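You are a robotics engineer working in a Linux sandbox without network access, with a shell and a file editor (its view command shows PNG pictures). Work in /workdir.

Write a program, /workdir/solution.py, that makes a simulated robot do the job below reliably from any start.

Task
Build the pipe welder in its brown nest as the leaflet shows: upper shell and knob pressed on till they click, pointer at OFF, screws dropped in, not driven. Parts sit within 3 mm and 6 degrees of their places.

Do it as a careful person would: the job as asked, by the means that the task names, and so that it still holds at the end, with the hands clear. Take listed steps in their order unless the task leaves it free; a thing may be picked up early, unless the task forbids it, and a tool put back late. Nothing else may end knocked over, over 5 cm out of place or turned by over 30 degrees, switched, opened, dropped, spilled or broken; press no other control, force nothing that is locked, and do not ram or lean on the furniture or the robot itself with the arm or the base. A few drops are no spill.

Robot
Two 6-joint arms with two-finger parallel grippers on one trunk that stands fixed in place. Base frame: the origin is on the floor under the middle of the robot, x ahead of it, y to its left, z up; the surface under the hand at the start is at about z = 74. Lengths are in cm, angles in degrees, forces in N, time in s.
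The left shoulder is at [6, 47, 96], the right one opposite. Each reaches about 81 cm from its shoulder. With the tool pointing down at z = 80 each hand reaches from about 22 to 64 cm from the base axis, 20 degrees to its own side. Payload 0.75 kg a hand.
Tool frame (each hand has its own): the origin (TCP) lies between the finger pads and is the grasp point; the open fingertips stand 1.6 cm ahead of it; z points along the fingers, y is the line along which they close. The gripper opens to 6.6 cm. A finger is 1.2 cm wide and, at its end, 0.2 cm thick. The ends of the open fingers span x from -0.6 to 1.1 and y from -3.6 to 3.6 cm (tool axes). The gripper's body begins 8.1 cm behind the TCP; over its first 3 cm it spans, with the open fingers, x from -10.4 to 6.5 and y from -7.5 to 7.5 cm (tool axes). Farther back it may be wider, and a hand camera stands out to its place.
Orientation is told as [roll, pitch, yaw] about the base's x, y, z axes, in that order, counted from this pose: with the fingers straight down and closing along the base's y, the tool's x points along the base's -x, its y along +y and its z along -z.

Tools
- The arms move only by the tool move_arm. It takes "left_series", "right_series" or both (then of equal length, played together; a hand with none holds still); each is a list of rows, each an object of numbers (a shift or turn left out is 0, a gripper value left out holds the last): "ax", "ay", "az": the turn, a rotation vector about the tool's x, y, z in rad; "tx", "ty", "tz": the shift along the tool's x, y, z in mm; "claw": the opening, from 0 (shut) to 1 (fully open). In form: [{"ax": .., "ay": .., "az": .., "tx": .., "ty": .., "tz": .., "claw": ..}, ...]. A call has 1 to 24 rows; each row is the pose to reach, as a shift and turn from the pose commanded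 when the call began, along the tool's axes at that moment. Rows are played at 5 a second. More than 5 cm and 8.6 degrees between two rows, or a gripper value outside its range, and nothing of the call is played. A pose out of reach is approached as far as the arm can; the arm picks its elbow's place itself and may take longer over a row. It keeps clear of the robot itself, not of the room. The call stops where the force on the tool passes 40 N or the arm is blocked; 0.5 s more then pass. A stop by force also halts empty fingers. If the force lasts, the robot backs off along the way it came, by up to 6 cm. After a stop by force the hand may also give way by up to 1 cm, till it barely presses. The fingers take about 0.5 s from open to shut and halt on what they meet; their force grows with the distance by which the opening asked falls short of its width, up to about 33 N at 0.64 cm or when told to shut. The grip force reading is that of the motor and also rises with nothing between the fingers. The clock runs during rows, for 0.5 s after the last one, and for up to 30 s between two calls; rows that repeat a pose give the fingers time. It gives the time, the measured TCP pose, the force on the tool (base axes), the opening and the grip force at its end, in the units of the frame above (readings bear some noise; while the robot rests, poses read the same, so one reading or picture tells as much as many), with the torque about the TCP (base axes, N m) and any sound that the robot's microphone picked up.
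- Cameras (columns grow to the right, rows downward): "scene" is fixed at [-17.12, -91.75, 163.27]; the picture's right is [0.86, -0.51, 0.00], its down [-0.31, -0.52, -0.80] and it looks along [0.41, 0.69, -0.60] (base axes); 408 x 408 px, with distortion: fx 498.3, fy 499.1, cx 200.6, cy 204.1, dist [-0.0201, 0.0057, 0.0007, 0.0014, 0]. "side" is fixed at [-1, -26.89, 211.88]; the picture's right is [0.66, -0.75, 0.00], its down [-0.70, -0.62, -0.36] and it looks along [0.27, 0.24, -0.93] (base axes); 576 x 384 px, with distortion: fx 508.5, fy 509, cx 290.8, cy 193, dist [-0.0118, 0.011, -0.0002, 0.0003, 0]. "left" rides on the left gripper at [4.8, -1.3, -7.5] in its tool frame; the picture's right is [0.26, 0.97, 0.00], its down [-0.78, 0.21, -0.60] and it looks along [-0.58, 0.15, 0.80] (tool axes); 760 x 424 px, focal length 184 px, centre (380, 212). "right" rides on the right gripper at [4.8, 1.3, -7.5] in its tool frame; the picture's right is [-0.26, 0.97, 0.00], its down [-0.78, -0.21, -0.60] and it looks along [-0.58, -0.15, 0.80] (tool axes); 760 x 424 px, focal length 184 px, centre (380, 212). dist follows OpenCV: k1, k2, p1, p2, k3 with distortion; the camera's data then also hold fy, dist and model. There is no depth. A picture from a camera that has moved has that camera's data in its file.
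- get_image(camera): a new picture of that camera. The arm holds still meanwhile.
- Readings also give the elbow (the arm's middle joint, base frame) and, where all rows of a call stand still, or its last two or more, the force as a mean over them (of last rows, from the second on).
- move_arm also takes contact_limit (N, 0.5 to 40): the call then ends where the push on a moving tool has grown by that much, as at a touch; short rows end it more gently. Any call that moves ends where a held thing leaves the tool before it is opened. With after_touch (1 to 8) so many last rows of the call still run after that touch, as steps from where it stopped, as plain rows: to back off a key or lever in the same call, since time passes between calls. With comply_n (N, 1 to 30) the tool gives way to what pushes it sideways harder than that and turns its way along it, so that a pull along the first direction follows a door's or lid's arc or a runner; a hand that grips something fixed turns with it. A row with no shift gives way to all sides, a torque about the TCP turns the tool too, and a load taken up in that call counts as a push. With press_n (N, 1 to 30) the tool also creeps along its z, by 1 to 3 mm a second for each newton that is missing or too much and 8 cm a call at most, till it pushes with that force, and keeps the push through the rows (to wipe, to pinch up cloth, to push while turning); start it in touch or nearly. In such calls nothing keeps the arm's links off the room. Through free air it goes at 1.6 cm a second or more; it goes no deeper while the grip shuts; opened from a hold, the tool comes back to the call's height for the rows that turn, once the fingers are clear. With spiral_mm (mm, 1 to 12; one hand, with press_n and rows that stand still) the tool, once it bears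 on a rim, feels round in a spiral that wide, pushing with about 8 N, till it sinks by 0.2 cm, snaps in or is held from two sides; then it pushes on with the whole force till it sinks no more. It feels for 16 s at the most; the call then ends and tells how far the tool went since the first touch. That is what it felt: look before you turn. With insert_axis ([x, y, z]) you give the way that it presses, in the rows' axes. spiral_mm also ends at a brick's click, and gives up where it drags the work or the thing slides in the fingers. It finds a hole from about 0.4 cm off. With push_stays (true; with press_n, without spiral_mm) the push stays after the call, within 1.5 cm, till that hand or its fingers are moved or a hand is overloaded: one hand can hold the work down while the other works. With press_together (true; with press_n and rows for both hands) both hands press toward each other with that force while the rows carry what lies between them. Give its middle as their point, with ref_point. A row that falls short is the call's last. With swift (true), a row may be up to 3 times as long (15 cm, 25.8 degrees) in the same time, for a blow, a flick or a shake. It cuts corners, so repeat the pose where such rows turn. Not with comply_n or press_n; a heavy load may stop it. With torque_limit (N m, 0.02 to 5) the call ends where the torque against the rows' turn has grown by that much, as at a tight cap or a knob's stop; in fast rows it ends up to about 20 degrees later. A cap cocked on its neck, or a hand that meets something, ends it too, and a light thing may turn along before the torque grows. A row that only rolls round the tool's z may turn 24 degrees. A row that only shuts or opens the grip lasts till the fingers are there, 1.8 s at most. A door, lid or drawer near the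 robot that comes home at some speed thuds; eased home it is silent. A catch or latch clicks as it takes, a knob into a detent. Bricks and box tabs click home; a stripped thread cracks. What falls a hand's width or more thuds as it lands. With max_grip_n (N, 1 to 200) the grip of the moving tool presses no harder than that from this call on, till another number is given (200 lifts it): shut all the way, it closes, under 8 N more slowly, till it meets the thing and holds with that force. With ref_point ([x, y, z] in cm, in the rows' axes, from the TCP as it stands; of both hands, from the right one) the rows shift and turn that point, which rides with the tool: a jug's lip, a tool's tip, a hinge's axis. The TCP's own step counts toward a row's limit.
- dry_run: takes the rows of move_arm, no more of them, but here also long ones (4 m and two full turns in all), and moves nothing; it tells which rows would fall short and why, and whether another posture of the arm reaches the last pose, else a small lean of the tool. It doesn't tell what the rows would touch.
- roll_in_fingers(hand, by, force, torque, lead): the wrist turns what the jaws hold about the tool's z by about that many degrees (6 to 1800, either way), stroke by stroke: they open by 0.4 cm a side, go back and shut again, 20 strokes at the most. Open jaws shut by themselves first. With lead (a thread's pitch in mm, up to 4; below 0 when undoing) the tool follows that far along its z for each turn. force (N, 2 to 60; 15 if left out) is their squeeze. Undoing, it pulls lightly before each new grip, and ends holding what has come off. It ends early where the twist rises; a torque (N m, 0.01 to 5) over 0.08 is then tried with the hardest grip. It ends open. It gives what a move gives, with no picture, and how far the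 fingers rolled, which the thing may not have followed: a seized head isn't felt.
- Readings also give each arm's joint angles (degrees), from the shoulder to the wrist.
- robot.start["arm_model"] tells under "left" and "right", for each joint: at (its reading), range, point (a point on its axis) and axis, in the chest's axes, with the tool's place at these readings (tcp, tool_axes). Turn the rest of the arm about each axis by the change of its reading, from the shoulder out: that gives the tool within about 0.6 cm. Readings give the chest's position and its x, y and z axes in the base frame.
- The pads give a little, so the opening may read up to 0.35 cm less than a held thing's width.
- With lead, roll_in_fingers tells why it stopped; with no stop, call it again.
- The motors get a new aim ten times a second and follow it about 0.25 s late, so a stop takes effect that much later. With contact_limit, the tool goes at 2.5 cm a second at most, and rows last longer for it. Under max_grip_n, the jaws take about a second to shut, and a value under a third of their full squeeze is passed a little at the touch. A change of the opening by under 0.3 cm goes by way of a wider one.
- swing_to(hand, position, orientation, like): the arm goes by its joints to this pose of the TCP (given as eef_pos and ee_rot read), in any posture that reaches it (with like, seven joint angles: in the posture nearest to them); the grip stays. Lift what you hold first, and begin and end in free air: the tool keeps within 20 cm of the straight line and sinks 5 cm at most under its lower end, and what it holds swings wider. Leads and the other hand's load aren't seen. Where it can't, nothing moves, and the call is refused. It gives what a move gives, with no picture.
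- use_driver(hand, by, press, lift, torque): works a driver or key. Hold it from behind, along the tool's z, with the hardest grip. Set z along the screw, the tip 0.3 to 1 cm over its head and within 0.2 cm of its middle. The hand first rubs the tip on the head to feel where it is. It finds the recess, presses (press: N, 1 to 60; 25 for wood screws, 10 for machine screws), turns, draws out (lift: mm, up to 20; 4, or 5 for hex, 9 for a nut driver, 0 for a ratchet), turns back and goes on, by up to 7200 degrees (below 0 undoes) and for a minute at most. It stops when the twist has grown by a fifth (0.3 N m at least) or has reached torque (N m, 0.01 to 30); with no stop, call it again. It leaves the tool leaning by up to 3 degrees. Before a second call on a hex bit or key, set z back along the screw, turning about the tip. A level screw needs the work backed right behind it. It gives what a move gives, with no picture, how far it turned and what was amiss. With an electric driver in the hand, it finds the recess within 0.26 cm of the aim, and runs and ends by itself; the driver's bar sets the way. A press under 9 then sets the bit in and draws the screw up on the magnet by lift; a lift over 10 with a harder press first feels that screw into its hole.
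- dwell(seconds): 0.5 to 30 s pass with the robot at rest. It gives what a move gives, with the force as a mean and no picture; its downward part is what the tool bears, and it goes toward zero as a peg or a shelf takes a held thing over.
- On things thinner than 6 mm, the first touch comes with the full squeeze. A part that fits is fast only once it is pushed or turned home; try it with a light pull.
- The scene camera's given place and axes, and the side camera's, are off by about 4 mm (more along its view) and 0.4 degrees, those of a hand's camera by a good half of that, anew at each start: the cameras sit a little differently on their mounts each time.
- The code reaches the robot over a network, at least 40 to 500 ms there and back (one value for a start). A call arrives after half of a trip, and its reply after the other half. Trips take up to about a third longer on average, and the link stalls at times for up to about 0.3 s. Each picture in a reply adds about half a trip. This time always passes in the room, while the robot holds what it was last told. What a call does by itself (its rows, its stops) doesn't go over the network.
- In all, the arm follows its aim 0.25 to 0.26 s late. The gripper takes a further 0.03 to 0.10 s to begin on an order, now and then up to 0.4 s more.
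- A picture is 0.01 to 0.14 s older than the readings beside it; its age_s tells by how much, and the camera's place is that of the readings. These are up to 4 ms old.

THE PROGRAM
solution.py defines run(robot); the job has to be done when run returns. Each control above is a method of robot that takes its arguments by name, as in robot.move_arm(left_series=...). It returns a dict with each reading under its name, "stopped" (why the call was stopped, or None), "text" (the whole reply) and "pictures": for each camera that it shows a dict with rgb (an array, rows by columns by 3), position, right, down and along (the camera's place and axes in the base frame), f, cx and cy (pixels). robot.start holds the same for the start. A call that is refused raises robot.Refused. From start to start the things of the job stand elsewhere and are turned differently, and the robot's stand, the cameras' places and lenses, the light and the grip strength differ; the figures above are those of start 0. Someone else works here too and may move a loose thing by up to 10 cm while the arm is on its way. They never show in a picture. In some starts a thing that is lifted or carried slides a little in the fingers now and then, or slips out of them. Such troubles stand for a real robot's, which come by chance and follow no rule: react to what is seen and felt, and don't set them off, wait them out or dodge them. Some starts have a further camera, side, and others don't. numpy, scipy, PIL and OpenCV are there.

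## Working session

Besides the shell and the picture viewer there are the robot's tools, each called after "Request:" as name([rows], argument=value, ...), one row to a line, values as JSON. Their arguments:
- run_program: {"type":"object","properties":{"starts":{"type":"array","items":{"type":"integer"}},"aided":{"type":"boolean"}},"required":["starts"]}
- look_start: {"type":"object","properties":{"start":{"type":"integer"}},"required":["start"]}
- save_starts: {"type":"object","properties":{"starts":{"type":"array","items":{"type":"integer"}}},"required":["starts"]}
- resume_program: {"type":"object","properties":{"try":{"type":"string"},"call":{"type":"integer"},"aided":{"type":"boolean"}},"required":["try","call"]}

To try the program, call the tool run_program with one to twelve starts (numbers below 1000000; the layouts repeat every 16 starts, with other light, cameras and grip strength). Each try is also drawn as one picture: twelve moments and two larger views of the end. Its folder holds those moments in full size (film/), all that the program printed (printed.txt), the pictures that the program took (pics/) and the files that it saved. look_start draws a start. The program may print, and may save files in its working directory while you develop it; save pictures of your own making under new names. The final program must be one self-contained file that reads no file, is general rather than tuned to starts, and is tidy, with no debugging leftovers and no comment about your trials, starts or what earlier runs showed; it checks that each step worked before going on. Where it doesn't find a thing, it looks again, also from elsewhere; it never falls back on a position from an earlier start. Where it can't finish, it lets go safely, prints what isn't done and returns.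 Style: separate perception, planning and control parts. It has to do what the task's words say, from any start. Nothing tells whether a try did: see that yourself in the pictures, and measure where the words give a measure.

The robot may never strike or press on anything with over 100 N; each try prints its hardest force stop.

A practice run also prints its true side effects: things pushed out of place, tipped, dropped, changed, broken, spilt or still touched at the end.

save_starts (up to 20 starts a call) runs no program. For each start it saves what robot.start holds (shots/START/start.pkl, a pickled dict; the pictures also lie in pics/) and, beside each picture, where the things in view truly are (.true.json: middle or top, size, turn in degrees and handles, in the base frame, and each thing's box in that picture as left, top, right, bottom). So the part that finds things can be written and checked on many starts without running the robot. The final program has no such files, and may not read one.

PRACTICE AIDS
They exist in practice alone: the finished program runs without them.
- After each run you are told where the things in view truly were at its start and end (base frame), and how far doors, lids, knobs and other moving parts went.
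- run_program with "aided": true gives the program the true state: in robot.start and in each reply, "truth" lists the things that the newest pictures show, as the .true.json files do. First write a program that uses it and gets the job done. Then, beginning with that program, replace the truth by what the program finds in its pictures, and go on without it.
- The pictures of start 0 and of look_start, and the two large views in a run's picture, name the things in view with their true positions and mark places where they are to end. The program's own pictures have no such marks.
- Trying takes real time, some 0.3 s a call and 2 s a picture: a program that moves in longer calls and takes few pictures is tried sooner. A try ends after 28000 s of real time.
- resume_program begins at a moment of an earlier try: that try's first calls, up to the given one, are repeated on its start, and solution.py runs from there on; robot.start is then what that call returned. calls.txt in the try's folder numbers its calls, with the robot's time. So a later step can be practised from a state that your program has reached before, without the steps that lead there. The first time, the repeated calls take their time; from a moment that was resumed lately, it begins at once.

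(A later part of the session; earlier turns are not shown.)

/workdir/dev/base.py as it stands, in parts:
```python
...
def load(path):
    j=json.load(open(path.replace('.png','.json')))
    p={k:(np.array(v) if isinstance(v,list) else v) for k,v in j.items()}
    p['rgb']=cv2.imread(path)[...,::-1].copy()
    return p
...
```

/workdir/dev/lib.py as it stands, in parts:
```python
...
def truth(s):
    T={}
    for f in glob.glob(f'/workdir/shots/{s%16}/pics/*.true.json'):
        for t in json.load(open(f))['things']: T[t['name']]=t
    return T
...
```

```bash
cd /workdir; cat src/c_vision.py src/e_kinematics.py src/f_eye.py
```

```text
# ======================================================================================
# Perception: pictures, and fitting shapes to them
# ======================================================================================


class View:
    """A picture and the pose of its camera (x to the right, y down, z along the view)."""

    def __init__(self, picture, camera=None):
        self.rgb = picture["rgb"]
        self.focal = np.array([picture["f"], picture.get("fy", picture["f"])], float)
        self.centre = np.array([picture["cx"], picture["cy"]], float) - PIXEL_ORIGIN
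        axes = nearest_rotation(np.array([picture["right"], picture["down"], picture["along"]]).T)
        self.camera = pose(picture["position"], axes) if camera is None else camera
        self.size = np.array(self.rgb.shape[1::-1])
        self.hidden = np.zeros(self.rgb.shape[:2], np.uint8)
        self.gain = np.ones(3)
        self._smooth = None

    @property
    def eye(self):
        return self.camera[:3, 3]

    def local(self, points):
        return (np.asarray(points, float) - self.eye) @ self.camera[:3, :3]

    def project(self, points):
        local = self.local(points)
        return local[..., :2] / np.maximum(local[..., 2:], 0.3) * self.focal + self.centre

    def rays(self, pixels):
        """Directions through pixels, scaled to unit depth."""
        flat = (np.asarray(pixels, float) - self.centre) / self.focal
        return flat @ self.camera[:3, :2].T + self.camera[:3, 2]

    def cover(self, solid, margin):
        """Hides the pixels that a solid takes up, and a margin of pixels round them."""
        mask = np.zeros_like(self.hidden)
        for face in np.clip(self.project(solid.faces), -4000, 4000):
            cv2.fillConvexPoly(mask, np.rint(face * 8).astype(np.int32), 1, cv2.LINE_8, 3)
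        self.hidden = self.hidden | cv2.dilate(mask, np.ones((2 * margin + 1, 2 * margin + 1), np.uint8))

    def on_level(self, pixels, z):
        rays = self.rays(pixels)
        return self.eye + rays * ((z - self.eye[2]) / np.minimum(rays[..., 2], -1e-3))[..., None]

    def usable(self, pixels, margin=2):
        """Which pixels lie in the picture and aren't covered by the fingers."""
        inside = ((pixels >= margin) & (pixels <= self.size - 1 - margin)).all(-1)
        whole = np.clip(np.rint(pixels), 0, self.size - 1).astype(int)
        return inside & (self.hidden[whole[..., 1], whole[..., 0]] == 0)

    def colours(self, pixels):
        if self._smooth is None:
            self._smooth = cv2.GaussianBlur(self.rgb.astype(np.float32), (0, 0), 0.6)
        flat = pixels.reshape(-1, 2).astype(np.float32)
        padded = np.zeros((-(-max(len(flat), 1) // 256) * 256, 2), np.float32)
        padded[:len(flat)] = flat
        found = cv2.remap(self._smooth, padded.reshape(-1, 256, 2), None, cv2.INTER_LINEAR,
                          borderMode=cv2.BORDER_REPLICATE)
        return found.reshape(-1, 3)[:len(flat)].reshape(pixels.shape[:-1] + (3,)) / self.gain


PIXEL_ORIGIN = 0.5


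def cast(solid, eye, rays):
    """For each ray from the eye, the first face of a solid that it meets (or -1) and how far along."""
    corners = solid.faces - eye
    levels = np.einsum("fk,fk->f", corners[:, 0], solid.normals)
    front = np.flatnonzero(levels < -1e-9)
    faces, depths = np.full(len(rays), -1), np.full(len(rays), np.inf)
    if not len(front) or not len(rays):
        return faces, depths
    corners = corners[front]
    walls = np.cross(np.roll(corners, -1, 1), corners).astype(np.float32)
    rays32 = rays.astype(np.float32)
    inside = rays32 @ walls[:, 0].T >= 0
    for side in (1, 2, 3):
        inside &= rays32 @ walls[:, side].T >= 0
    ray, face = np.nonzero(inside)
    face = front[face]
    depth = levels[face] / np.minimum(np.einsum("nk,nk->n", rays[ray], solid.normals[face]), -1e-9)
    order = np.argsort(-depth)
    faces[ray[order]], depths[ray[order]] = face[order], depth[order]
    return faces, depths


def shaded(solid, faces):
    """The colours of faces as lit from above."""
    return solid.colours[faces] * (0.55 + 0.45 * solid.normals[faces, 2:])


def sample_lines(view, lines, spacing):
    """Evenly spaced points on the lines in a picture: each one's line, its share of that, and its normal."""
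    local = view.local(lines)
    low, high = -view.centre / view.focal, (view.size - view.centre) / view.focal
    margins = np.concatenate([local[..., :2] - low * local[..., 2:], high * local[..., 2:] - local[..., :2],
                              local[..., 2:] - 1.0], 2)
    crossings = margins[:, 0] / (margins[:, 0] - margins[:, 1] + 1e-12)
    shares = np.c_[np.where(margins[:, 0] < 0, crossings, 0).max(1), np.where(margins[:, 1] < 0, crossings, 1).min(1)]
    seen = (shares[:, 1] > shares[:, 0]) & (margins.max(1) > 0).all(1)
    ends = lines[:, :1] + (lines[:, 1:] - lines[:, :1]) * np.clip(shares, 0, 1)[..., None]
    pixels, depths = view.project(ends), view.local(ends)[..., 2]
    spans = np.linalg.norm(pixels[:, 1] - pixels[:, 0], axis=1) * seen / spacing
    marks = np.r_[0, np.cumsum(spans)]
    stops = np.arange(0.5, marks[-1])
    line = np.searchsorted(marks, stops) - 1
    edge = 0.1 / (1 + spans[line])
    along = np.clip((stops - marks[line]) / spans[line], edge, 1 - edge)
    along = along * depths[line, 0] / (along * depths[line, 0] + (1 - along) * depths[line, 1])
    normals = unit(pixels[line, 1] - pixels[line, 0])[:, ::-1] * [1, -1]
    return line, shares[line, 0] + along * (shares[line, 1] - shares[line, 0]), normals


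class Outline:
    """Points on the edges of a solid that show in a view, with the contrast expected across each."""

    def __init__(self, view, solid, place, others=None, spacing=3.0):
        lines = apply(place, solid.lines)
        line, share, normals = sample_lines(view, lines, spacing)
        points = lines[line, 0] + (lines[line, 1] - lines[line, 0]) * share[:, None]
        pixels = view.project(points)
        keep = view.usable(pixels)
        line, share, normals, points, pixels = line[keep], share[keep], normals[keep], points[keep], pixels[keep]

        world = solid.moved(place) if others is None else solid.moved(place) + others
        sides = pixels + np.array([-0.03, 0.03])[:, None, None] * normals
        faces, depths = (a.reshape(2, -1) for a in cast(world, view.eye, view.rays(sides.reshape(-1, 2))))
        depth = view.local(points)[:, 2]
        own = (faces >= 0) & (faces < len(solid.faces)) & (np.abs(depths - depth) < 0.06 + 0.002 * depth)
        depths = np.minimum(depths, 1e3)
        step = np.abs(depths[0] - depths[1]) > 0.12
        crease = np.einsum("nk,nk->n", *world.normals[faces]) < 0.8
        painted = np.abs(world.colours[faces[0]] - world.colours[faces[1]]).max(1) > 1
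        keep = own.any(0) & (depths.min(0) > depth - 0.06 - 0.002 * depth) & (step | crease | painted)
        shades = shaded(world, faces) * np.where(step & ~painted & (depths > depths[::-1]), 0.8, 1.0)[..., None]

        self.line, self.share = line[keep], share[keep]
        self.points = apply(inverse(place), points[keep])
        self.normals = normals[keep]
        self.shades = shades[:, keep]
        self.open = faces[:, keep] < 0
        self.rim = ((faces < 0) | (faces >= len(solid.faces))).any(0)[keep]
        self.painted = painted[keep]

    def __len__(self):
        return len(self.points)

    def slopes(self, view, place, offsets):
        """How strongly the picture changes as expected across each point, at offsets along its normal."""
        pixels = view.project(apply(place, self.points))
        along = self.normals[:, ::-1] * [1, -1]
        grid = pixels[:, None] + self.normals[:, None] * np.r_[offsets[0] - 0.5, offsets + 0.5][:, None]
        profile = sum(view.colours(grid + k * along[:, None]) for k in (-1, 0, 1)) / 3
        change = np.diff(profile, axis=1)
        contrast = self.shades[1] - self.shades[0]
        known = ~self.open.any(0) & (np.linalg.norm(contrast, axis=1) > 8)
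        directed = np.einsum("nok,nk->no", change, unit(contrast))
        plain = np.linalg.norm(change, axis=2)
        slopes = np.where(known[:, None], np.maximum(directed, 0.3 * plain), plain)
        usable = view.usable(grid, 0)
        return pixels, slopes * (usable[:, 1:] & usable[:, :-1])

    def matches(self, view, place, reach):
        """Up to three edges in the picture near each point: their places along its normal, and strengths."""
        offsets = np.arange(-reach - 1.0, reach + 1.5)
        pixels, slopes = self.slopes(view, place, offsets)
        before, middle, after = slopes[:, :-2], slopes[:, 1:-1], slopes[:, 2:]
        peaks = np.where((middle >= before) & (middle > after) & (before > 0) & (after > 0), middle, 0)
        finer = offsets[1:-1] + 0.5 * (after - before) / np.maximum(2 * middle - before - after, 1e-6)
        best = np.argsort(-peaks, axis=1)[:, :3]
        strengths = np.take_along_axis(peaks, best, 1)
        places = np.clip(np.take_along_axis(finer, best, 1), -reach - 1, reach + 1)
        return np.einsum("nk,nk->n", pixels, self.normals)[:, None] + places, strengths


def pick_matches(levels, places, strengths, tolerance):
    """For each point, the miss to its likeliest edge and the weight that this deserves."""
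    misses = places - levels[:, None]
    worth = strengths ** 2 / (strengths ** 2 + WEAK_EDGE ** 2)
    worth = worth * np.sqrt(strengths / np.maximum(strengths.max(1, keepdims=True), 1e-6))
    weights = worth / (1 + (misses / tolerance) ** 2) ** 2
    best = weights.argmax(1)[:, None]
    return np.take_along_axis(misses, best, 1)[:, 0], np.take_along_axis(weights, best, 1)[:, 0]


WEAK_EDGE = 7.0
EDGE_NOISE = 2.5


def level_gradients(view, points, normals, pivot):
    """How the pixels of points move along their normals when their body is nudged about a pivot."""
    local = view.local(points)
    scaled = normals * view.focal / local[:, 2:]
    by_shift = np.c_[scaled, -np.einsum("nk,nk->n", scaled, local[:, :2] / local[:, 2:])] @ view.camera[:3, :3].T
    return np.c_[by_shift, np.cross(points - pivot, by_shift)]


def belief(shift, turning, axes=None):
    """The information matrix of a pose known to within a shift and a turn (one value or three each)."""
    spreads = np.r_[np.broadcast_to(shift, 3), np.radians(np.broadcast_to(turning, 3))]
    frame = np.kron(np.eye(2), np.eye(3) if axes is None else axes[:3, :3])
    return frame @ np.diag(spreads ** -2.0) @ frame.T


def carried(information, lever):
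    """The information about a nudge, restated for a pivot that lies a lever away from the old one."""
    carry = np.eye(6)
    carry[:3, 3:] = np.cross(np.eye(3), lever)
    return carry.T @ information @ carry


class Fit:
    """A solid's pose as fitted to a view. support is the share of its edges that the picture bears out."""

    def __init__(self, view, solid, start, prior, others=None, reaches=(5, 3, 2), spacing=3.0, expected=None):
        expected = start if expected is None else expected
        self.place, self.information, self.support, self.count = start, prior, 0.0, 0
        for number, reach in enumerate(reaches):
            if number == 0 or reaches[number - 1] > 3:
                self.outline = outline = Outline(view, solid, self.place, others, spacing)
            if len(outline) < 6:
                return
            places, strengths = outline.matches(view, self.place, reach)
            for tolerance in np.geomspace(reach, max(0.8, reach / 3), 5):
                points = apply(self.place, outline.points)
                levels = np.einsum("nk,nk->n", view.project(points), outline.normals)
                misses, weights = pick_matches(levels, places, strengths, tolerance)
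                gradients = level_gradients(view, points, outline.normals, self.place[:3, 3])
                weighted = gradients.T * weights / EDGE_NOISE ** 2
                self.information = weighted @ gradients + prior
                pull = weighted @ misses + prior @ difference(self.place, expected)
                self.place = nudged(self.place, np.linalg.solve(self.information, pull))
        self.misses, self.weights = misses, weights
        self.support, self.count = float(weights.mean()), len(outline)


def slide(view, solid, place, reach, others=None, spacing=4.0):
    """Shifts a pose across the view, by up to reach pixels, to where its edges match the picture best."""
    outline = Outline(view, solid, place, others, spacing)
    if len(outline) < 6:
        return place, 0.0
    span = int(reach * 1.42) + 2
    _, slopes = outline.slopes(view, place, np.arange(-span, span + 0.5))
    worth = slopes ** 2 / (slopes ** 2 + (2 * WEAK_EDGE) ** 2)
    worth = cv2.blur(cv2.dilate(worth.astype(np.float32), np.ones((1, 3))), (3, 1))
    steps = np.arange(-reach, reach + 0.5, 1.5)
    shifts = np.stack(np.meshgrid(steps, steps), -1).reshape(-1, 2)
    columns = np.rint(outline.normals @ shifts.T).astype(int) + span
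    scores = np.take_along_axis(worth, columns, 1).mean(0)
    middle = apply(place, outline.points).mean(0)
    pixel = view.project(middle)
    old, new = unit(view.rays(np.array([pixel, pixel + shifts[scores.argmax()]])))
    return shifted(place, (new - old) * length(middle - view.eye)), float(scores.max())
# ======================================================================================
# Control: the arms
# ======================================================================================

DOWN = np.diag([-1.0, 1.0, -1.0, 1.0])


def about_y(angle):
    c, s = np.cos(angle), np.sin(angle)
    return np.array([[c, 0, s], [0, 1, 0], [-s, 0, c]])


def about_z(angle):
    c, s = np.cos(angle), np.sin(angle)
    return np.array([[c, -s, 0], [s, c, 0], [0, 0, 1]])


class Chain:
    """An arm's kinematics. Joints, in degrees: waist, shoulder, elbow, forearm roll, wrist, spin."""

    def __init__(self, model, chest):
        points = np.array(model["point"]) + np.round(chest)
        self.shoulder = points[1]
        upper = points[3] - points[1]
        self.upper, self.fore = length(upper), length(points[5] - points[3])
        self.hand = length(np.array(model["tcp"]) + np.round(chest) - points[5])
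        self.crook = np.arctan2(length(upper[:2]), upper[2]) - np.radians(model["at"][1])
        self.limits = np.array(model["range"])[[0, 1, 3, 4, 5, 6]]

    def frames(self, joints):
        """The tool's pose, and a point on and the direction of each joint's axis."""
        q = np.radians(joints)
        waist = about_z(q[0])
        elbow = self.shoulder + self.upper * (waist @ about_y(q[1] + self.crook))[:, 2]
        fore = waist @ about_y(q[1] + q[2])
        wrist = elbow + self.fore * fore[:, 2]
        rolled = fore @ about_z(q[3])
        tool = rolled @ about_y(q[4]) @ about_z(q[5])
        points = np.array([self.shoulder, self.shoulder, elbow, wrist, wrist, wrist])
        axes = np.array([UP, waist[:, 1], waist[:, 1], fore[:, 2], rolled[:, 1], tool[:, 2]])
        return pose(wrist + self.hand * tool[:, 2], tool), points, axes

    def forward(self, joints):
        return self.frames(joints)[0]

    def jacobian(self, joints):
        """The tool's shift (cm) and turn (rad) for one degree of each joint."""
        tool, points, axes = self.frames(joints)
        return np.radians(np.vstack([np.cross(axes, tool[:3, 3] - points).T, axes.T]))

    def stretch(self, tool):
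        """How much nearer than its full reach the wrist stays to the shoulder."""
        return self.upper + self.fore - length(tool[:3, 3] - self.hand * tool[:3, 2] - self.shoulder)

    def solve(self, tool):
        """The joints that give a pose; for a pose out of reach, those of the stretched arm."""
        wrist = tool[:3, 3] - self.hand * tool[:3, 2] - self.shoulder
        cosine = (wrist @ wrist - self.upper ** 2 - self.fore ** 2) / (2 * self.upper * self.fore)
        bend = np.arccos(np.clip(cosine, -1, 1))
        waist = np.arctan2(wrist[1], wrist[0])
        upper = np.arctan2(length(wrist[:2]), wrist[2]) - np.arctan2(
            self.fore * np.sin(bend), self.upper + self.fore * np.cos(bend))
        rest = (about_z(waist) @ about_y(upper + bend)).T @ tool[:3, :3]
        return np.degrees([waist, upper - self.crook, bend + self.crook, np.arctan2(rest[1, 2], rest[0, 2]),
                           np.arccos(np.clip(rest[2, 2], -1, 1)), np.arctan2(rest[2, 1], -rest[2, 0])])

    def reaches(self, tool, spare=0.8):
        """Whether a pose lies well inside the arm's range."""
        joints = self.solve(tool)
        return bool(self.stretch(tool) > spare and (joints > self.limits[:, 0] + 10).all()
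                    and (joints < self.limits[:, 1] - 10).all() and joints[4] > 15 and abs(joints[3]) < 100)

    def bearing(self, point):
        return float(np.degrees(np.arctan2(point[1] - self.shoulder[1], point[0] - self.shoulder[0])))


class Calibration:
    """Where a hand truly is for a reading of its motors, as learned from its pictures.

    The unknowns are six joint offsets, a shift and two tilts of the shoulder, and a shift of the fingers.
    """

    SPREAD = np.array([1.5, 0.4, 0.5, 2.5, 2.0, 3.5, 1.0, 1.0, 0.3, 0.1, 0.1, 0.06, 0.06, 0.08])
    SCATTER = np.linalg.inv(belief(0.03, 0.04))

    def __init__(self, chain):
        self.chain = chain
        self.state, self.covariance = np.zeros(len(self.SPREAD)), np.diag(self.SPREAD ** 2)
        self.sightings = []

    def base(self):
        tilt = spin(np.radians(np.r_[self.state[9:11], 0]))
        return pose(self.chain.shoulder + self.state[6:9], tilt) @ pose(-self.chain.shoulder)

    def tool(self, joints):
        return self.base() @ self.chain.forward(joints + self.state[:6]) @ pose(self.state[11:])

    def joints(self, tool):
        return self.chain.solve(inverse(self.base()) @ tool @ pose(-self.state[11:])) - self.state[:6]

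    def effects(self, joints):
        """The tool's pose, and how each unknown nudges it."""
        tool = self.tool(joints)
        tilts = np.radians(np.c_[np.cross(np.eye(3)[:2], tool[:3, 3] - self.chain.shoulder), np.eye(3)[:2]]).T
        return tool, np.hstack([self.chain.jacobian(joints + self.state[:6]), np.eye(6)[:, :3], tilts,
                                np.eye(6)[:, :3] @ tool[:3, :3]])

    def doubt(self, joints):
        """The covariance of the tool's pose."""
        effects = self.effects(joints)[1]
        return effects @ self.covariance @ effects.T + self.SCATTER

    def learn(self, joints, tool, information):
        """Takes in a pose that a picture showed, and solves anew; sightings that disagree count less."""
        weight = np.linalg.inv(np.linalg.inv(information + 1e-6 * np.eye(6)) + self.SCATTER)
        self.sightings = self.sightings[:20] + self.sightings[20:][-19:] + [(joints, tool, weight)]
        for attempt in range(3 if len(self.sightings) < 6 else 1):
            total = np.diag(self.SPREAD ** -2.0)
            pull = -total @ self.state
            for joints, seen, weight in self.sightings:
                expected, effects = self.effects(joints)
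                miss = difference(expected, seen)
                trust = 1 if len(self.sightings) < 6 and attempt == 0 else 1 / (1 + miss @ weight @ miss / 40)
                total = total + trust * effects.T @ weight @ effects
                pull = pull + trust * effects.T @ weight @ miss
            self.covariance = np.linalg.inv(total)
            self.state = self.state + self.covariance @ pull


class HandCamera:
    """A hand's camera: it finds its own place on the hand from the fingers, and the hand's from landmarks."""

    RAIL_ROW = 362

    def __init__(self, picture, read_pose, calibration):
        self.calibration = calibration
        self.told_mount = inverse(read_pose) @ View(picture).camera
        self.mount = self.told_mount
        self.mount_belief = belief([0.2, 0.2, 0.45], 0.15, self.mount)
        self.mount_views = 0

    def learn_mount(self, picture, gap):
        """Corrects the camera's place on the hand by the outline of the fingers."""
        view = View(picture, pose(rotation=self.mount[:3, :3]))
        view.hidden[335:] = 1
        shape = fingers(gap).at(*-self.mount[:3, 3])
        depths, reaches = ((0,), (3, 2)) if self.mount_views else ((-0.6, -0.3, 0, 0.3, 0.6), (20, 12, 7, 4, 2))
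        fit = max((Fit(view, shape, pose(depth * self.mount[:3, 2]), self.mount_belief, None, reaches, 6.0, pose())
                   for depth in depths), key=lambda found: found.support)
        if fit.support > 0.3:
            self.mount = inverse(fit.place @ pose(-self.mount[:3, 3])) @ view.camera
            self.mount_belief = fit.information
            self.mount_views += 1
        return fit.support

    def view(self, picture, gap):
        """A view that stands where the calibration expects it, with the fingers masked."""
        joints = self.calibration.chain.solve(View(picture).camera @ inverse(self.told_mount))
        tool = self.calibration.tool(joints)
        view = View(picture, tool @ self.mount)
        view.joints, view.tool = joints, tool
        view.hidden[self.RAIL_ROW:] = 1
        view.cover(fingers(gap).moved(tool), 2)
        return view

    def locate(self, view, landmarks, place, ground):
        """Moves a view to where the landmarks show it to be, and lets the calibration learn from that."""
        doubt = self.calibration.doubt(view.joints)
        prior = carried(np.linalg.inv(doubt), place[:3, 3] - view.tool[:3, 3])
        blur = view.focal[0] * (np.sqrt(np.trace(doubt[3:, 3:])) + np.sqrt(np.trace(doubt[:3, :3])) / 18)
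        starts, reaches, spacing = [place], (3, 2), 4.0
        if blur > 3:
            reaches, spacing = (8, 5, 3, 2), 5.0
        if blur > 8:
            rolls = [view.tool @ turn("z", angle) @ inverse(view.tool) for angle in (-8, -4, 0, 4, 8)]
            starts, reaches = [slide(view, landmarks, roll @ place, 26, ground, 6.0)[0] for roll in rolls], (14,) + reaches
        fit = max((Fit(view, landmarks, start, prior, ground, reaches, spacing, place) for start in starts),
                  key=lambda found: found.support)
        if fit.support > 0.4 and fit.count > (250 if blur > 8 else 60):
            correction = place @ inverse(fit.place)
            view.tool, view.camera = correction @ view.tool, correction @ view.camera
            self.calibration.learn(view.joints, view.tool,
                                   carried(fit.information - prior, view.tool[:3, 3] - place[:3, 3]))
        return fit
```

```bash
cd /workdir; cat dev/lib.py dev/fitter.py dev/f_lower.py
```

```text
"""exec all src modules into one namespace"""
import os
os.environ.setdefault('OPENBLAS_NUM_THREADS','1')
import glob,pickle,sys,time,json
for _f in sorted(glob.glob('/workdir/src/*.py')): exec(compile(open(_f).read(),_f,'exec'),globals())
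np.set_printoptions(precision=3,suppress=True,linewidth=200)
def tile(ims,w):
    ims=list(ims)
    while len(ims)%w: ims.append(ims[0]*0)
    return np.vstack([np.hstack(ims[i:i+w]) for i in range(0,len(ims),w)])
def label(im,t,y=16): return cv2.putText(np.ascontiguousarray(im),str(t),(4,y),0,.5,(255,0,255),1,cv2.LINE_AA)
def save(im,f='a'): cv2.imwrite(f'/workdir/v/{f}.png',np.ascontiguousarray(im[...,::-1]))
def Kmat(v): return np.array([[v.focal[0],0,v.centre[0]],[0,v.focal[1],v.centre[1]],[0,0,1]])
def ortho(v,frame,x0,x1,y0,y1,z,S,grid=True):
    """plane z of frame; image right = +x, up = +y"""
    o=apply(frame,[x0,y1,z]); H=Kmat(v)@v.camera[:3,:3].T@np.c_[frame[:3,0]/S,-frame[:3,1]/S,o-v.eye]
    im=cv2.warpPerspective(v.rgb,H,(int((x1-x0)*S),int((y1-y0)*S)),flags=cv2.INTER_CUBIC|cv2.WARP_INVERSE_MAP)
    return gridded(im,x0,x1,y0,y1,S) if grid else im
def gridded(im,x0,x1,y0,y1,S):
    im=np.ascontiguousarray(im)
    for x in range(int(np.ceil(x0)),int(x1)+1):
        cv2.putText(im,str(x),(int((x-x0)*S)-5,12),0,.4,(255,0,255),1)
        for y in range(int(np.ceil(y0)),int(y1)+1): cv2.drawMarker(im,(int(round((x-x0)*S)),int(round((y1-y)*S))),(0,0,255),0,5)
    for y in range(int(np.ceil(y0)),int(y1)+1): cv2.putText(im,str(y),(0,int((y1-y)*S)+4),0,.4,(255,0,255),1)
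    return im
def crop(v,c,half,n,pts=(),gamma=1.0):
    """virtual camera aimed at c; pts = list of (world points, colour)"""
    a=np.asarray(c)-v.eye; D=length(a); a=a/D; r=unit(-v.camera[:3,0]+a*(a@v.camera[:3,0])); d=np.cross(a,r); f=n/2*D/half
    K=np.array([[f,0,n/2],[0,f,n/2],[0,0,1]]); B=np.c_[r,d,a]
    im=cv2.warpPerspective(v.rgb,Kmat(v)@v.camera[:3,:3].T@B@np.linalg.inv(K),(n,n),flags=cv2.INTER_CUBIC|cv2.WARP_INVERSE_MAP)
    if gamma!=1: im=(255*(im/255.)**gamma).astype(np.uint8)
    for P,col in pts:
        if not len(P): continue
        u=(np.asarray(P)-v.eye)@B@K.T; u=u[:,:2]/u[:,2:]
        for x,y in u:
            if 0<=x<n and 0<=y<n: cv2.circle(im,(int(x*16),int(y*16)),12,col,-1,cv2.LINE_AA,4)
    return im
def edgepts(v,solid,place,others=None,spacing=1.5): return apply(place,Outline(v,solid,place,others,spacing).points)
def overlay(v,items,s=2):
    im=cv2.resize(v.rgb,None,fx=s,fy=s,interpolation=cv2.INTER_CUBIC)
    for P,col in items:
        if len(P):
            for x,y in (v.project(P)+.5)*s-.5:
                if abs(x)<5000 and abs(y)<5000: cv2.circle(im,(int(x*16),int(y*16)),10,col,-1,cv2.LINE_AA,4)
    return im[::-1,::-1].copy()
def truth(s):
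    T={}
    for f in glob.glob(f'/workdir/shots/{s%16}/pics/*.true.json'):
        for t in json.load(open(f))['things']: T[t['name']]=t
    return T
def goff(s): return np.array(truth(s)['mica shield']['centre'])-[58.4,-33,76]
def startof(s): return pickle.load(open(f'/workdir/shots/{s}/start.pkl','rb'))
def rot_rpy(rpy): return Rotation.from_euler('xyz',rpy,degrees=True).as_matrix()@np.diag([-1.,1,-1])
def tool_of(r,h): return pose(r[h+'_eef_pos'],rot_rpy(r[h+'_ee_rot']))
def data012(s): return pickle.load(open(f'/workdir/runs/012_start{s}/data.pkl','rb'))
def zoom(im,x0,x1,y0,y1,S,gamma=1.,step=10):
    """raw pixel crop with tick labels"""
    c=cv2.resize(im[y0:y1,x0:x1],None,fx=S,fy=S,interpolation=cv2.INTER_CUBIC)
    c=np.ascontiguousarray((255*(c/255.)**gamma).astype(np.uint8))
    for x in range(-(-x0//step)*step,x1,step):
        cv2.putText(c,str(x),(int((x-x0+.5)*S)-10,10),0,.35,(255,0,255),1)
        for y in range(-(-y0//step)*step,y1,step): cv2.circle(c,(int((x-x0+.5)*S),int((y-y0+.5)*S)),1,(255,0,255),-1)
    for y in range(-(-y0//step)*step,y1,step): cv2.putText(c,str(y),(0,int((y-y0+.5)*S)+4),0,.35,(255,0,255),1)
    return c
def mask_fingers(v,cam,gap,grow=3):
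    t=View({'rgb':v.rgb,'f':v.focal[0],'cx':380,'cy':212,'right':[1,0,0],'down':[0,1,0],'along':[0,0,1],'position':[0,0,0]},cam)
    m=np.zeros(v.rgb.shape[:2],np.uint8)
    for q in t.project(fingers(gap).faces): cv2.fillConvexPoly(m,np.rint(q*8).astype(np.int32),1,8,3)
    m[362:]=1; v.hidden=cv2.dilate(m,np.ones((2*grow+1,2*grow+1),np.uint8))
def handeye(shots,h):
    """shots = [(pic,reading)] -> nominal, corrected camera-in-tool"""
    from fitter import Group,bundle
    cam=[inverse(tool_of(r,h))@View(p).camera for p,r in shots]
    c=pose(np.median([k[:3,3] for k in cam],0),nearest_rotation(sum(k[:3,:3] for k in cam))); items=[]
    for p,r in shots:
        gap=round(r[h+'_finger_gap'],2)
        if gap<.5: continue
        v=View(p,shifted(c,-c[:3,3])); v.hidden[335:]=1; items.append((v,gap))
    g=Group(pose(),belief([.2,.2,.45],.15,c),items)
    bundle(lambda P,a:fingers(a).at(*-c[:3,3]),{},[],[g],(25,18,12,8,4,2),6.,rim=True,verbose=False)
    return c,inverse(g.place@pose(-c[:3,3]))@shifted(c,-c[:3,3])
def station_pose(s): return flat_pose(*(goff(s)+[44.2,2,74]),-90)
def views(s,name=None):
    T,res=pickle.load(open(f'/tmp/views{s}.pkl','rb')); return [v for n,h,v in res if name is None or n.startswith(name)]
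def showfit(v,fit,s=1):
    p=apply(fit.place,fit.outline.points); return label(overlay(v,[(p[fit.weights<.4],(255,0,0)),(p[fit.weights>=.4],(0,0,255))],s),'%.2f %d'%(fit.support,fit.count))
def best_views(V,c,n,maxd=30,elev=(0,90)):
    L=[]
    for v in V:
        d=np.asarray(c)-v.eye; e=np.degrees(np.arcsin(-unit(d)[2]))
        if v.local(c)[2]>2 and v.usable(v.project(c)+np.array([[0,0],[12,0],[-12,0],[0,12],[0,-12]])).all() and length(d)<maxd and elev[0]<=e<=elev[1]: L.append((length(d)*unit(v.local(c))[2],v))
    L.sort(key=lambda x:x[0]); return [v for _,v in L[:n]]
def scan_truth(s):
    T=pickle.load(open(f'/tmp/views{s}.pkl','rb'))[0]; return T if isinstance(T,dict) else {t['name']:t for t in T}
def part_pose(s,name):
    t=truth(s)[name]; return flat_pose(t['centre'][0],t['centre'][1],t['foot_top_z'][0],t['yaw'])
def median_ortho(V,F,x0,x1,y0,y1,z,S,minel=40):
    acc=0;W=0
    xs,ys=np.meshgrid(x0+np.arange(int((x1-x0)*S))/S,y1-np.arange(int((y1-y0)*S))/S); P=apply(F,np.stack([xs,ys,0*xs+z],-1))
    for v in V:
        px=v.project(P); d=P-v.eye; D=np.linalg.norm(d,axis=-1); el=-d[...,2]/D
        w=(v.usable(px)&(v.local(P)[...,2]>1))*(el**2/D*10)**8
        im=cv2.remap(v.rgb,px.astype(np.float32),None,cv2.INTER_CUBIC).astype(float); acc=acc+im*w[...,None]; W=W+w
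    return gridded((acc/np.maximum(W,1e-30)[...,None]).clip(0,255).astype(np.uint8),x0,x1,y0,y1,S)
from lib import *
class Group:
    """one pose of the solid, seen in several views: items=[(view,arg)]"""
    def __init__(s,place,prior,items,others=None): s.place=place; s.expected=place.copy(); s.prior=prior; s.items=items; s.others=others
def bundle(build,P,free,groups,reaches=(4,3,2,2),spacing=3.,spread=.5,rim=False,verbose=True,noise=1.2):
    P=dict(P); P0=dict(P); n=len(free); sp=np.array([spread.get(k,.5) if isinstance(spread,dict) else spread for k in free])
    for reach in reaches:
        cache={}
        def get(arg):
            if arg not in cache:
                S=build(P,arg); cache[arg]=(S,np.array([(build({**P,k:P[k]+1e-3},arg).lines-S.lines)/1e-3 for k in free]).reshape(n,-1,2,3) if n else np.zeros((0,len(S.lines),2,3)))
            return cache[arg]
        obs=[]
        for g in groups:
            o=[]
            for v,arg in g.items:
                S,dL=get(arg); ol=Outline(v,S,g.place,g.others,spacing)
                if len(ol)<6: continue
                pl,st=ol.matches(v,g.place,reach)
                if rim: st=st*ol.rim[:,None]
                dP=dL[:,ol.line,0]*(1-ol.share)[:,None]+dL[:,ol.line,1]*ol.share[:,None]
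                o.append((v,ol,pl,st,dP))
            obs.append(o)
        dp=np.zeros(n); cur=np.array([P[k]-P0[k] for k in free])
        for tol in np.geomspace(reach,max(.8,reach/3),5):
            H=np.diag(sp**-2.); b=-H@(cur+dp); back=[]; W=[];M=[]
            for g,o in zip(groups,obs):
                A=g.prior.copy(); a=g.prior@difference(g.place,g.expected); B=np.zeros((6,n)); gw=[]
                for v,ol,pl,st,dP in o:
                    pts=apply(g.place,ol.points+np.einsum('k,knj->nj',dp,dP)); lv=np.einsum('nk,nk->n',v.project(pts),ol.normals)
                    mi,w=pick_matches(lv,pl,st,tol); G=level_gradients(v,pts,ol.normals,g.place[:3,3]); J=np.einsum('nj,knj->nk',G[:,:3]@g.place[:3,:3],dP)
                    W.append(w);M.append(mi);gw.append(w); w=w/noise**2
                    A+=(G.T*w)@G; a+=(G.T*w)@mi; B+=(G.T*w)@J; H+=(J.T*w)@J; b+=(J.T*w)@mi
                Ai=np.linalg.inv(A); H-=B.T@Ai@B; b-=B.T@Ai@a; back.append((Ai,a,B)); g.cov=Ai; g.support=np.concatenate(gw).mean() if gw else 0; g.count=sum(map(len,gw))
            d=np.linalg.solve(H,b) if n else np.zeros(0); dp+=d
            for g,(Ai,a,B) in zip(groups,back): g.place=nudged(g.place,Ai@(a-B@d))
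        for k,x in zip(free,dp): P[k]+=x
        W=np.concatenate(W);M=np.concatenate(M)
        if verbose: print('reach',reach,'n',len(W),'support %.3f rms %.3f'%(W.mean(),np.sqrt((W*M*M).sum()/W.sum())))
    if verbose and n:
        sd=np.sqrt(np.diag(np.linalg.inv(H))); print(' '.join('%s=%.3f%s'%(k,P[k],'' if e<.012 else '(%.2f)'%e) for k,e in zip(free,sd)))
    return P
def part_groups(name,starts,maxoff=.1,prefix=None,prior=None):
    G=[]
    for s in starts:
        V=[v for v in views(s,prefix or name[:6]) if v.off<maxoff]; t=truth(s)[name]
        if V and t['tilt']<2: G.append(Group(part_pose(s,name),belief([.1,.1,.03],[.2,.2,1.]) if prior is None else prior,[(v,None) for v in V])); G[-1].s=s
    return G
def split(G,prior=belief(.05,.15)):
    out=[]
    for g in G:
        for it in g.items: out.append(Group(g.place.copy(),prior,[it],g.others)); out[-1].s=g.s
    return out
def sheet(G,S,half,n=360,w=6,c=(0,0,1),maxn=18,gamma=.8,dots=True,f='a'):
    it=[(g,v) for g in G for v,_ in g.items]; it=[it[i] for i in np.unique(np.linspace(0,len(it)-1,maxn).astype(int))]
    save(tile([crop(v,apply(g.place,c),half,n,[(edgepts(v,S,g.place,g.others,2.5),(255,0,0))] if dots else [],gamma) for g,v in it],w),f)
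from fitter import *
O=[(-7.05,5.55),(-7.05,-4.7),(-6.6,-5.45),(-2.75,-5.55),(-2.6,-.6),(-2.05,.4),(-1.2,.9),(6.25,.9),(7.05,1.3),(7.05,3.7),(6.,4.45),(-1.7,4.5),(-2.5,5.5)]
P=dict(top=1.9,wall=.22,rb=.4,floor=.22,h0=4.15,h1=1.45,hz=1.1,i0=1.65,i1=3.25,iz=1.2,r0=4.2,r1=2.6,rz=1.3,br=.37,bz=1.85,bh=.1,
 sx=-3.9,s0=2.1,s1=3.35,sr=.48,sh=.25,sz=.7,ax0=-6.05,ax1=-3.65,ay0=-4.05,ay1=-.65,az=.9,aw=.15,tx0=-1.6,tx1=.35,ty0=1.4,ty1=3.9,tz=.7,cx0=.6,cx1=1.8,cy0=1.6,cy1=3.7,cz=.7,
 qx0=2.55,qx1=4.25,qy0=3.3,qy1=3.6,qz=1.1,ux0=6.,ux1=6.3,uy0=1.6,uy1=3.3,uz=1.1,mx=-6.05,mw=.37,ms=.15,m0=.9,m1=1.6,m2=3.75,m3=4.45,mb=.22,mz=1.6)
for i,(x,y) in enumerate(O): P['x%d'%i]=x;P['y%d'%i]=y
for i,(x,y) in enumerate([(-4.7,4.9),(-5.15,.15),(-6.27,-4.9),(-3.35,-4.95),(5.25,3.42)]): P['bx%d'%i]=x;P['by%d'%i]=y
def on(a,b,k,v): return a+(b-a)*(v-a[k])/(b[k]-a[k])
def walls(P):
    o=[np.array([P['x%d'%i],P['y%d'%i]]) for i in range(13)]; pts=[];rep=[];z=[]
    N={0:(1,'h'),8:(1,'i'),10:(0,'r')}
    for i in range(13):
        pts.append(o[i]);rep.append(1);z.append(P['top'])
        if i in N:
            k,n=N[i]; pts+=[on(o[i],o[i+1],k,P[n+'0']),on(o[i],o[i+1],k,P[n+'1'])];rep+=[2,2];z+=[P['top'],P[n+'z'],P[n+'z'],P['top']]
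    pts=np.array(pts); R=lambda d:np.repeat(inset(pts,d),rep,0); b=P['rb']; w=P['wall']; z=np.array(z)
    return loft([(R(b),0),(R(.3*b),.3*b),(R(0),b),(R(0),z),(R(w),z),(R(w),P['floor'])],YELLOW,False)+decal(inset(np.array(o),w),P['floor'],YELLOW)
def build(P,arg=None):
    f=P['floor']; S=[walls(P)]; D=(70,45,15)
    for i in range(5): S.append((lathe([(P['br'],f),(P['br'],P['bz'])],YELLOW,12)+decal(circle(0,0,P['bh'],8),P['bz'],D)).at(P['bx%d'%i],P['by%d'%i]))
    for y,c in((P['s0'],RED),(P['s1'],GREEN)): S.append((lathe([(P['sr'],f),(P['sr'],P['sz'])],YELLOW)+decal(circle(0,0,P['sr']),P['sz'],c)+decal(circle(0,0,P['sh']+.06),P['sz']+.004,YELLOW)+decal(circle(0,0,P['sh']),P['sz']+.008,D)).at(P['sx'],y))
    for k in 'atc': r=rectangle(*(P[k+a] for a in('x0','x1','y0','y1'))); S.append(fence(r,inset(r,P['aw']),f,P[k+'z'],YELLOW))
    for k in 'qu': S.append(block(*(P[k+a] for a in('x0','x1','y0','y1')),f,P[k+'z'],YELLOW))
    w,s,b=P['mw'],P['ms'],P['mb']
    for a,e,sg in((P['m0'],P['m1'],1),(P['m3'],P['m2'],-1)):
        u=np.array([(-w,a),(w,a),(w,e),(s,e),(s,a+sg*b),(-s,a+sg*b),(-s,e),(-w,e)])[::sg]; S.append(prism(u,f,P['mz'],YELLOW).at(P['mx']))
    return join(S)
if __name__=='__main__':
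    G=part_groups('lower shell',(4,9))
    for g in G: g.others=BENCH_TOP.at(40,0,74)
    bundle(build,P,[],G,(5,3),2.)
    P['x1']=P['x0']; P=bundle(build,P,[k for k in P if k not in('x0','x1','y0','floor')],G,(6,5,4,3),2.,spread=.2)
    G=split(G); P=bundle(build,P,[k for k in P if k not in('x0','x1','y0')],G,(3,2,2),1.5,spread=.2)
    pickle.dump(P,open('lower.pkl','wb')); sheet(G,build(P),5,740,3,(-2,1,1),6)
```

```bash
cd /workdir/dev; ls /tmp/views*.pkl; cat scanposes.py base.py; python -c "
from lib import *
import collections
for s in (3,4,9):
    T,res=pickle.load(open(f'/tmp/views{s}.pkl','rb')); print(s,collections.Counter(n for n,h,v in res if v.off<.1), collections.Counter(n for n,h,v in res if v.off>=.1))
for k,t in truth(0).items(): print(k,{a:b for a,b in t.items() if a not in('name','box')})
"
```

```text
/tmp/views3.pkl
/tmp/views4.pkl
/tmp/views9.pkl
from lib import *
for fn in('010_start3','011_start4','011_start9'):
    m,T,sh=pickle.load(open(f'/workdir/runs/{fn}/scan.pkl','rb')); s=int(fn.split('start')[1]); S=station_pose(s); gr=BENCH_TOP.moved(S); res=[]
    for h in('left','right'):
        ss=[x for x in sh if x[1]==h]; cal=Calibration(Chain(m[h],[0,0,96])); st=startof(s); eye=HandCamera(st['pictures'][h],tool_of(st,h),cal)
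        print(fn,h,'mount',[round(eye.learn_mount(x[2],x[3][h+'_finger_gap']),2) for x in ss[::6]],(eye.mount-eye.told_mount)[:3,3])
        ss.sort(key=lambda x:not x[0].startswith('nest')); sup=[]; t=time.time()
        pre=[(x[2],x[3]) for x in data012(4)[1] if x[1]==h][::-1] if s==4 else []
        for p,r in pre: eye.locate(eye.view(p,r[h+'_finger_gap']),STATION,S,gr)
        for x in ss:
            v=eye.view(x[2],x[3][h+'_finger_gap']); t0=v.tool; fit=eye.locate(v,STATION,S,gr); sup.append('%.2f/%.2f'%(fit.support,length(v.tool[:3,3]-t0[:3,3])))
        print(' '.join(sup[:30]),'\n',cal.state.round(2),(time.time()-t)/len(ss))
        for x in ss:
            v=eye.view(x[2],x[3][h+'_finger_gap']); f=Fit(v,STATION,S,carried(belief(.15,.2),S[:3,3]-v.tool[:3,3]),gr,(5,3,2),3.); v.off=length((S@inverse(f.place)@v.tool-v.tool)[:3,3]) if f.count>50 else -1; v.sup=f.support; v._smooth=None; res.append((x[0],h,v))
        print(np.round([v.off for _,hh,v in res if hh==h],2))
    pickle.dump((T,res),open(f'/tmp/views{s}.pkl','wb'))
import numpy as np, os, sys, time, pickle, json, cv2
from scipy.spatial.transform import Rotation as Rot
R0=np.diag([-1.,1,-1])
def rot_of(rpy): return Rot.from_euler('xyz',rpy,degrees=True).as_matrix()@R0
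def rpy_of(R): return Rot.from_matrix(R@R0.T).as_euler('xyz',degrees=True)
def ortho(M):
    u,_,v=np.linalg.svd(M); return u@v
CAM={'left':(np.array([4.8,-1.3,-7.5]),ortho(np.array([[0.26,0.97,0],[-0.78,0.21,-0.60],[-0.58,0.15,0.80]]).T)),
'right':(np.array([4.8,1.3,-7.5]),ortho(np.array([[-0.26,0.97,0],[-0.78,-0.21,-0.60],[-0.58,-0.15,0.80]]).T))}
def Rz(d): return Rot.from_euler('z',d,degrees=True).as_matrix()
def Ry(d): return Rot.from_euler('y',d,degrees=True).as_matrix()
def Rx(d): return Rot.from_euler('x',d,degrees=True).as_matrix()
def load(path):
    j=json.load(open(path.replace('.png','.json')))
    p={k:(np.array(v) if isinstance(v,list) else v) for k,v in j.items()}
    p['rgb']=cv2.imread(path)[...,::-1].copy()
    return p
class Arm:
    def __init__(s,robot,hand):
        s.r=robot; s.h=hand; s.last=robot.start
        s.p=np.array(s.last[hand+'_eef_pos'],float); s.R=rot_of(s.last[hand+'_ee_rot'])
    def meas(s): return np.array(s.last[s.h+'_eef_pos']),rot_of(s.last[s.h+'_ee_rot'])
    def swing(s,p,R):
        s.last=s.r.swing_to(hand=s.h,position=[float(x) for x in p],orientation=[float(x) for x in rpy_of(R)]); s.p=np.array(p,float); s.R=R
    def row(s,p,R,claw=None):
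        t=s.R.T@(p-s.p)*10; a=Rot.from_matrix(s.R.T@R).as_rotvec()
        d=dict(zip(('tx','ty','tz','ax','ay','az'),map(float,[*t,*a])))
        if claw is not None: d['claw']=float(claw)
        return d
    def play(s,poses,**kw):
        s.last=s.r.move_arm(**{s.h+'_series':[s.row(*q) for q in poses]},**kw)
        s.p,s.R=np.array(poses[-1][0],float),poses[-1][1]
        return s.last
    def go(s,p,R=None,claw=None,step=3.0,hold=0,**kw):
        p=np.array(p,float); R=s.R if R is None else R
        rv=Rot.from_matrix(s.R.T@R).as_rotvec()
        n=int(max(1,np.ceil(np.linalg.norm(p-s.p)/step),np.ceil(np.degrees(np.linalg.norm(rv))/8)))
        poses=[(s.p+(p-s.p)*k/n,s.R@Rot.from_rotvec(rv*k/n).as_matrix(),claw) for k in range(1,n+1)]
        poses+=[poses[-1]]*hold
        for i in range(0,len(poses),24): s.play(poses[i:i+24],**kw)
        return s.last
    def pic(s): return s.r.get_image(camera=s.h)
def ray(p,u,v):
    x=(u-p['cx'])/p['f']; y=(v-p['cy'])/p.get('fy',p['f'])
    return p['right']*x+p['down']*y+p['along']
def hit(p,u,v,z):
    d=ray(p,u,v); return p['position']+d*(z-p['position'][2])/d[2]
class Kin:
    IDX=[0,1,3,4,5,6]
    def __init__(s,m,chest=(0,0,96.)):
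        s.at=np.array(m['at'])[s.IDX]; s.pt=np.array(m['point'])[s.IDX]+chest; a=np.array(m['axis'])[s.IDX]; s.ax=a/np.linalg.norm(a,axis=1)[:,None]
        s.tcp=np.array(m['tcp'])+chest; s.R=ortho(np.array(m['tool_axes']).T)
    def fk(s,q):
        R=np.eye(3); t=np.zeros(3); A=[];P=[]
        for i in range(6):
            A.append(R@s.ax[i]); P.append(R@s.pt[i]+t)
            Q=Rot.from_rotvec(s.ax[i]*np.radians(q[i]-s.at[i])).as_matrix()
            t=R@(s.pt[i]-Q@s.pt[i])+t; R=R@Q
        p=R@s.tcp+t; A=np.array(A);P=np.array(P)
        return p,R@s.R,np.vstack([np.cross(A,p-P).T,A.T])
    def ik(s,p,R,q):
        q=np.array(q,float)
        for _ in range(30):
            p0,Rr,J=s.fk(q); e=np.r_[p-p0,Rot.from_matrix(R@Rr.T).as_rotvec()]
            d=np.linalg.solve(J,e); q+=np.degrees(d)*min(1,.3/max(1e-9,abs(d).max()))
            if abs(d).max()<1e-7: break
        return q
def qmeas(K,r,h):
    q=np.array(r[h+'_joint angles'])[K.IDX]; pm=np.array(r[h+'_eef_pos']); Rm=rot_of(r[h+'_ee_rot'])
    p,R,J=K.fk(q); J=J*np.pi/180
    e=np.r_[pm-p,Rot.from_matrix(Rm@R.T).as_rotvec()]
    W=np.r_[[1/.006]*3,[1/np.radians(.04)]*3]
    A=np.vstack([J*W[:,None],np.eye(6)/.03]); return q+np.linalg.lstsq(A,np.r_[e*W,np.zeros(6)],rcond=None)[0]
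LIM=np.array([[-175,175],[-104,70],[2,178],[-175,175],[-105,126],[-175,175.]])
def reach(K,p,R,q0,margin=8):
    p0,Ra,_=K.fk(q0); rv=Rot.from_matrix(Ra.T@R).as_rotvec(); q=q0
    try:
        for k in range(1,9): q=K.ik(p0+(p-p0)*k/8,Ra@Rot.from_rotvec(rv*k/8).as_matrix(),q)
    except np.linalg.LinAlgError: return None
    pp,RR,_=K.fk(q)
    if np.linalg.norm(pp-p)>.01 or (q<LIM[:,0]+margin).any() or (q>LIM[:,1]-margin).any(): return None
    sh=K.pt[1]; w=p-20*R[:,2]
    if np.linalg.norm(w-sh)>59.6: return None
    return q
3 Counter({'lower shell': 13, 'heater unit': 13, 'nest2': 12, 'nest': 12, 'lamp keeper': 11, 'dial thermostat': 8, 'blue capacitor': 7, 'shaft bush': 6, 'upper shell': 4, 'pointer knob': 3, 'mica shield': 2, 'terminal block': 1, 'mains inlet': 1}) Counter({'red indicator': 5, 'lower shell': 4, 'upper shell': 4, 'blue capacitor': 4, 'pointer knob': 3})
4 Counter({'lower shell': 14, 'nest': 14, 'heater unit': 10, 'terminal block': 9, 'nest2': 8, 'upper shell': 8, 'rack': 6, 'lamp keeper': 4, 'mains inlet': 4, 'blue capacitor': 3, 'pointer knob': 3, 'red indicator': 2, 'mica shield': 2, 'dial thermostat': 2}) Counter({'shaft bush': 4, 'dial thermostat': 4, 'red indicator': 3, 'mica shield': 3, 'mains inlet': 3, 'lamp keeper': 2, 'rack': 1, 'pointer knob': 1})
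9 Counter({'nest2': 14, 'upper shell': 13, 'lower shell': 12, 'heater unit': 9, 'nest': 8, 'dial thermostat': 5, 'red indicator': 3, 'blue capacitor': 2, 'rocker switch': 2, 'mains inlet': 2, 'rack': 1}) Counter({'pointer knob': 5, 'rack': 4, 'red indicator': 4, 'mica shield': 4, 'shaft bush': 4, 'blue capacitor': 4, 'rocker switch': 4, 'mains inlet': 4, 'dial thermostat': 3, 'terminal block': 3, 'heater unit': 1, 'lamp keeper': 1})
lower shell {'centre': [32.2, 34.4, 74.9], 'size': [14.1, 11.1, 1.9], 'yaw': -92.0, 'tilt': 0, 'foot_top_z': [74.0, 75.9]}
heater unit {'centre': [55.9, 24.5, 75.8], 'size': [17.1, 5.5, 3.6], 'yaw': 88.0, 'tilt': 0, 'foot_top_z': [74.0, 77.6]}
green indicator {'centre': [47.7, -21.6, 76.2], 'size': [0.7, 0.7, 2.9], 'yaw': -90.0, 'tilt': 0, 'foot_top_z': [74.8, 77.7]}
red indicator {'centre': [47.7, -26.2, 76.2], 'size': [0.7, 0.7, 2.9], 'yaw': -90.0, 'tilt': 0, 'foot_top_z': [74.8, 77.7]}
lamp keeper {'centre': [28.6, -10.1, 74.6], 'size': [1.2, 2.6, 1.2], 'yaw': -45.0, 'tilt': 0, 'foot_top_z': [74.0, 75.2]}
shaft bush {'centre': [42.8, -27.2, 74.6], 'size': [1.4, 1.4, 1.2], 'yaw': -102.0, 'tilt': 0, 'foot_top_z': [74.0, 75.2]}
dial thermostat {'centre': [55.0, -13.7, 76.1], 'size': [2.0, 3.0, 4.2], 'yaw': -174.0, 'tilt': 0, 'foot_top_z': [74.0, 78.2]}
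terminal block {'centre': [63.6, -31.3, 75.0], 'size': [1.6, 2.2, 2.0], 'yaw': 81.0, 'tilt': 0, 'foot_top_z': [74.0, 76.0]}
blue capacitor {'centre': [35.0, -38.5, 75.0], 'size': [0.8, 1.8, 2.0], 'yaw': -126.0, 'tilt': 0, 'foot_top_z': [74.0, 76.0]}
rocker switch {'centre': [41.3, -18.4, 74.8], 'size': [1.9, 2.1, 1.6], 'yaw': -116.0, 'tilt': 0, 'foot_top_z': [74.0, 75.5]}
mains inlet {'centre': [60.5, -11.7, 74.8], 'size': [1.5, 2.1, 1.6], 'yaw': 171.0, 'tilt': 0, 'foot_top_z': [74.0, 75.5]}
mica shield {'centre': [58.4, -33.0, 76.0], 'size': [0.2, 3.2, 2.8], 'yaw': -90.0, 'tilt': 0, 'foot_top_z': [74.6, 77.4]}
upper shell {'centre': [34.9, -28.7, 74.9], 'size': [14.1, 11.1, 1.9], 'yaw': -90.0, 'tilt': 0, 'foot_top_z': [74.0, 75.9]}
pointer knob {'centre': [52.2, -37.9, 75.4], 'size': [2.6, 2.6, 1.6], 'yaw': 94.0, 'tilt': 0, 'foot_top_z': [74.6, 76.2]}
leaflet {'centre': [74.7, 7.3, 87.3], 'size': [42.0, 19.3, 26.5], 'yaw': -87.0, 'tilt': 0, 'foot_top_z': [74.0, 100.5]}
```

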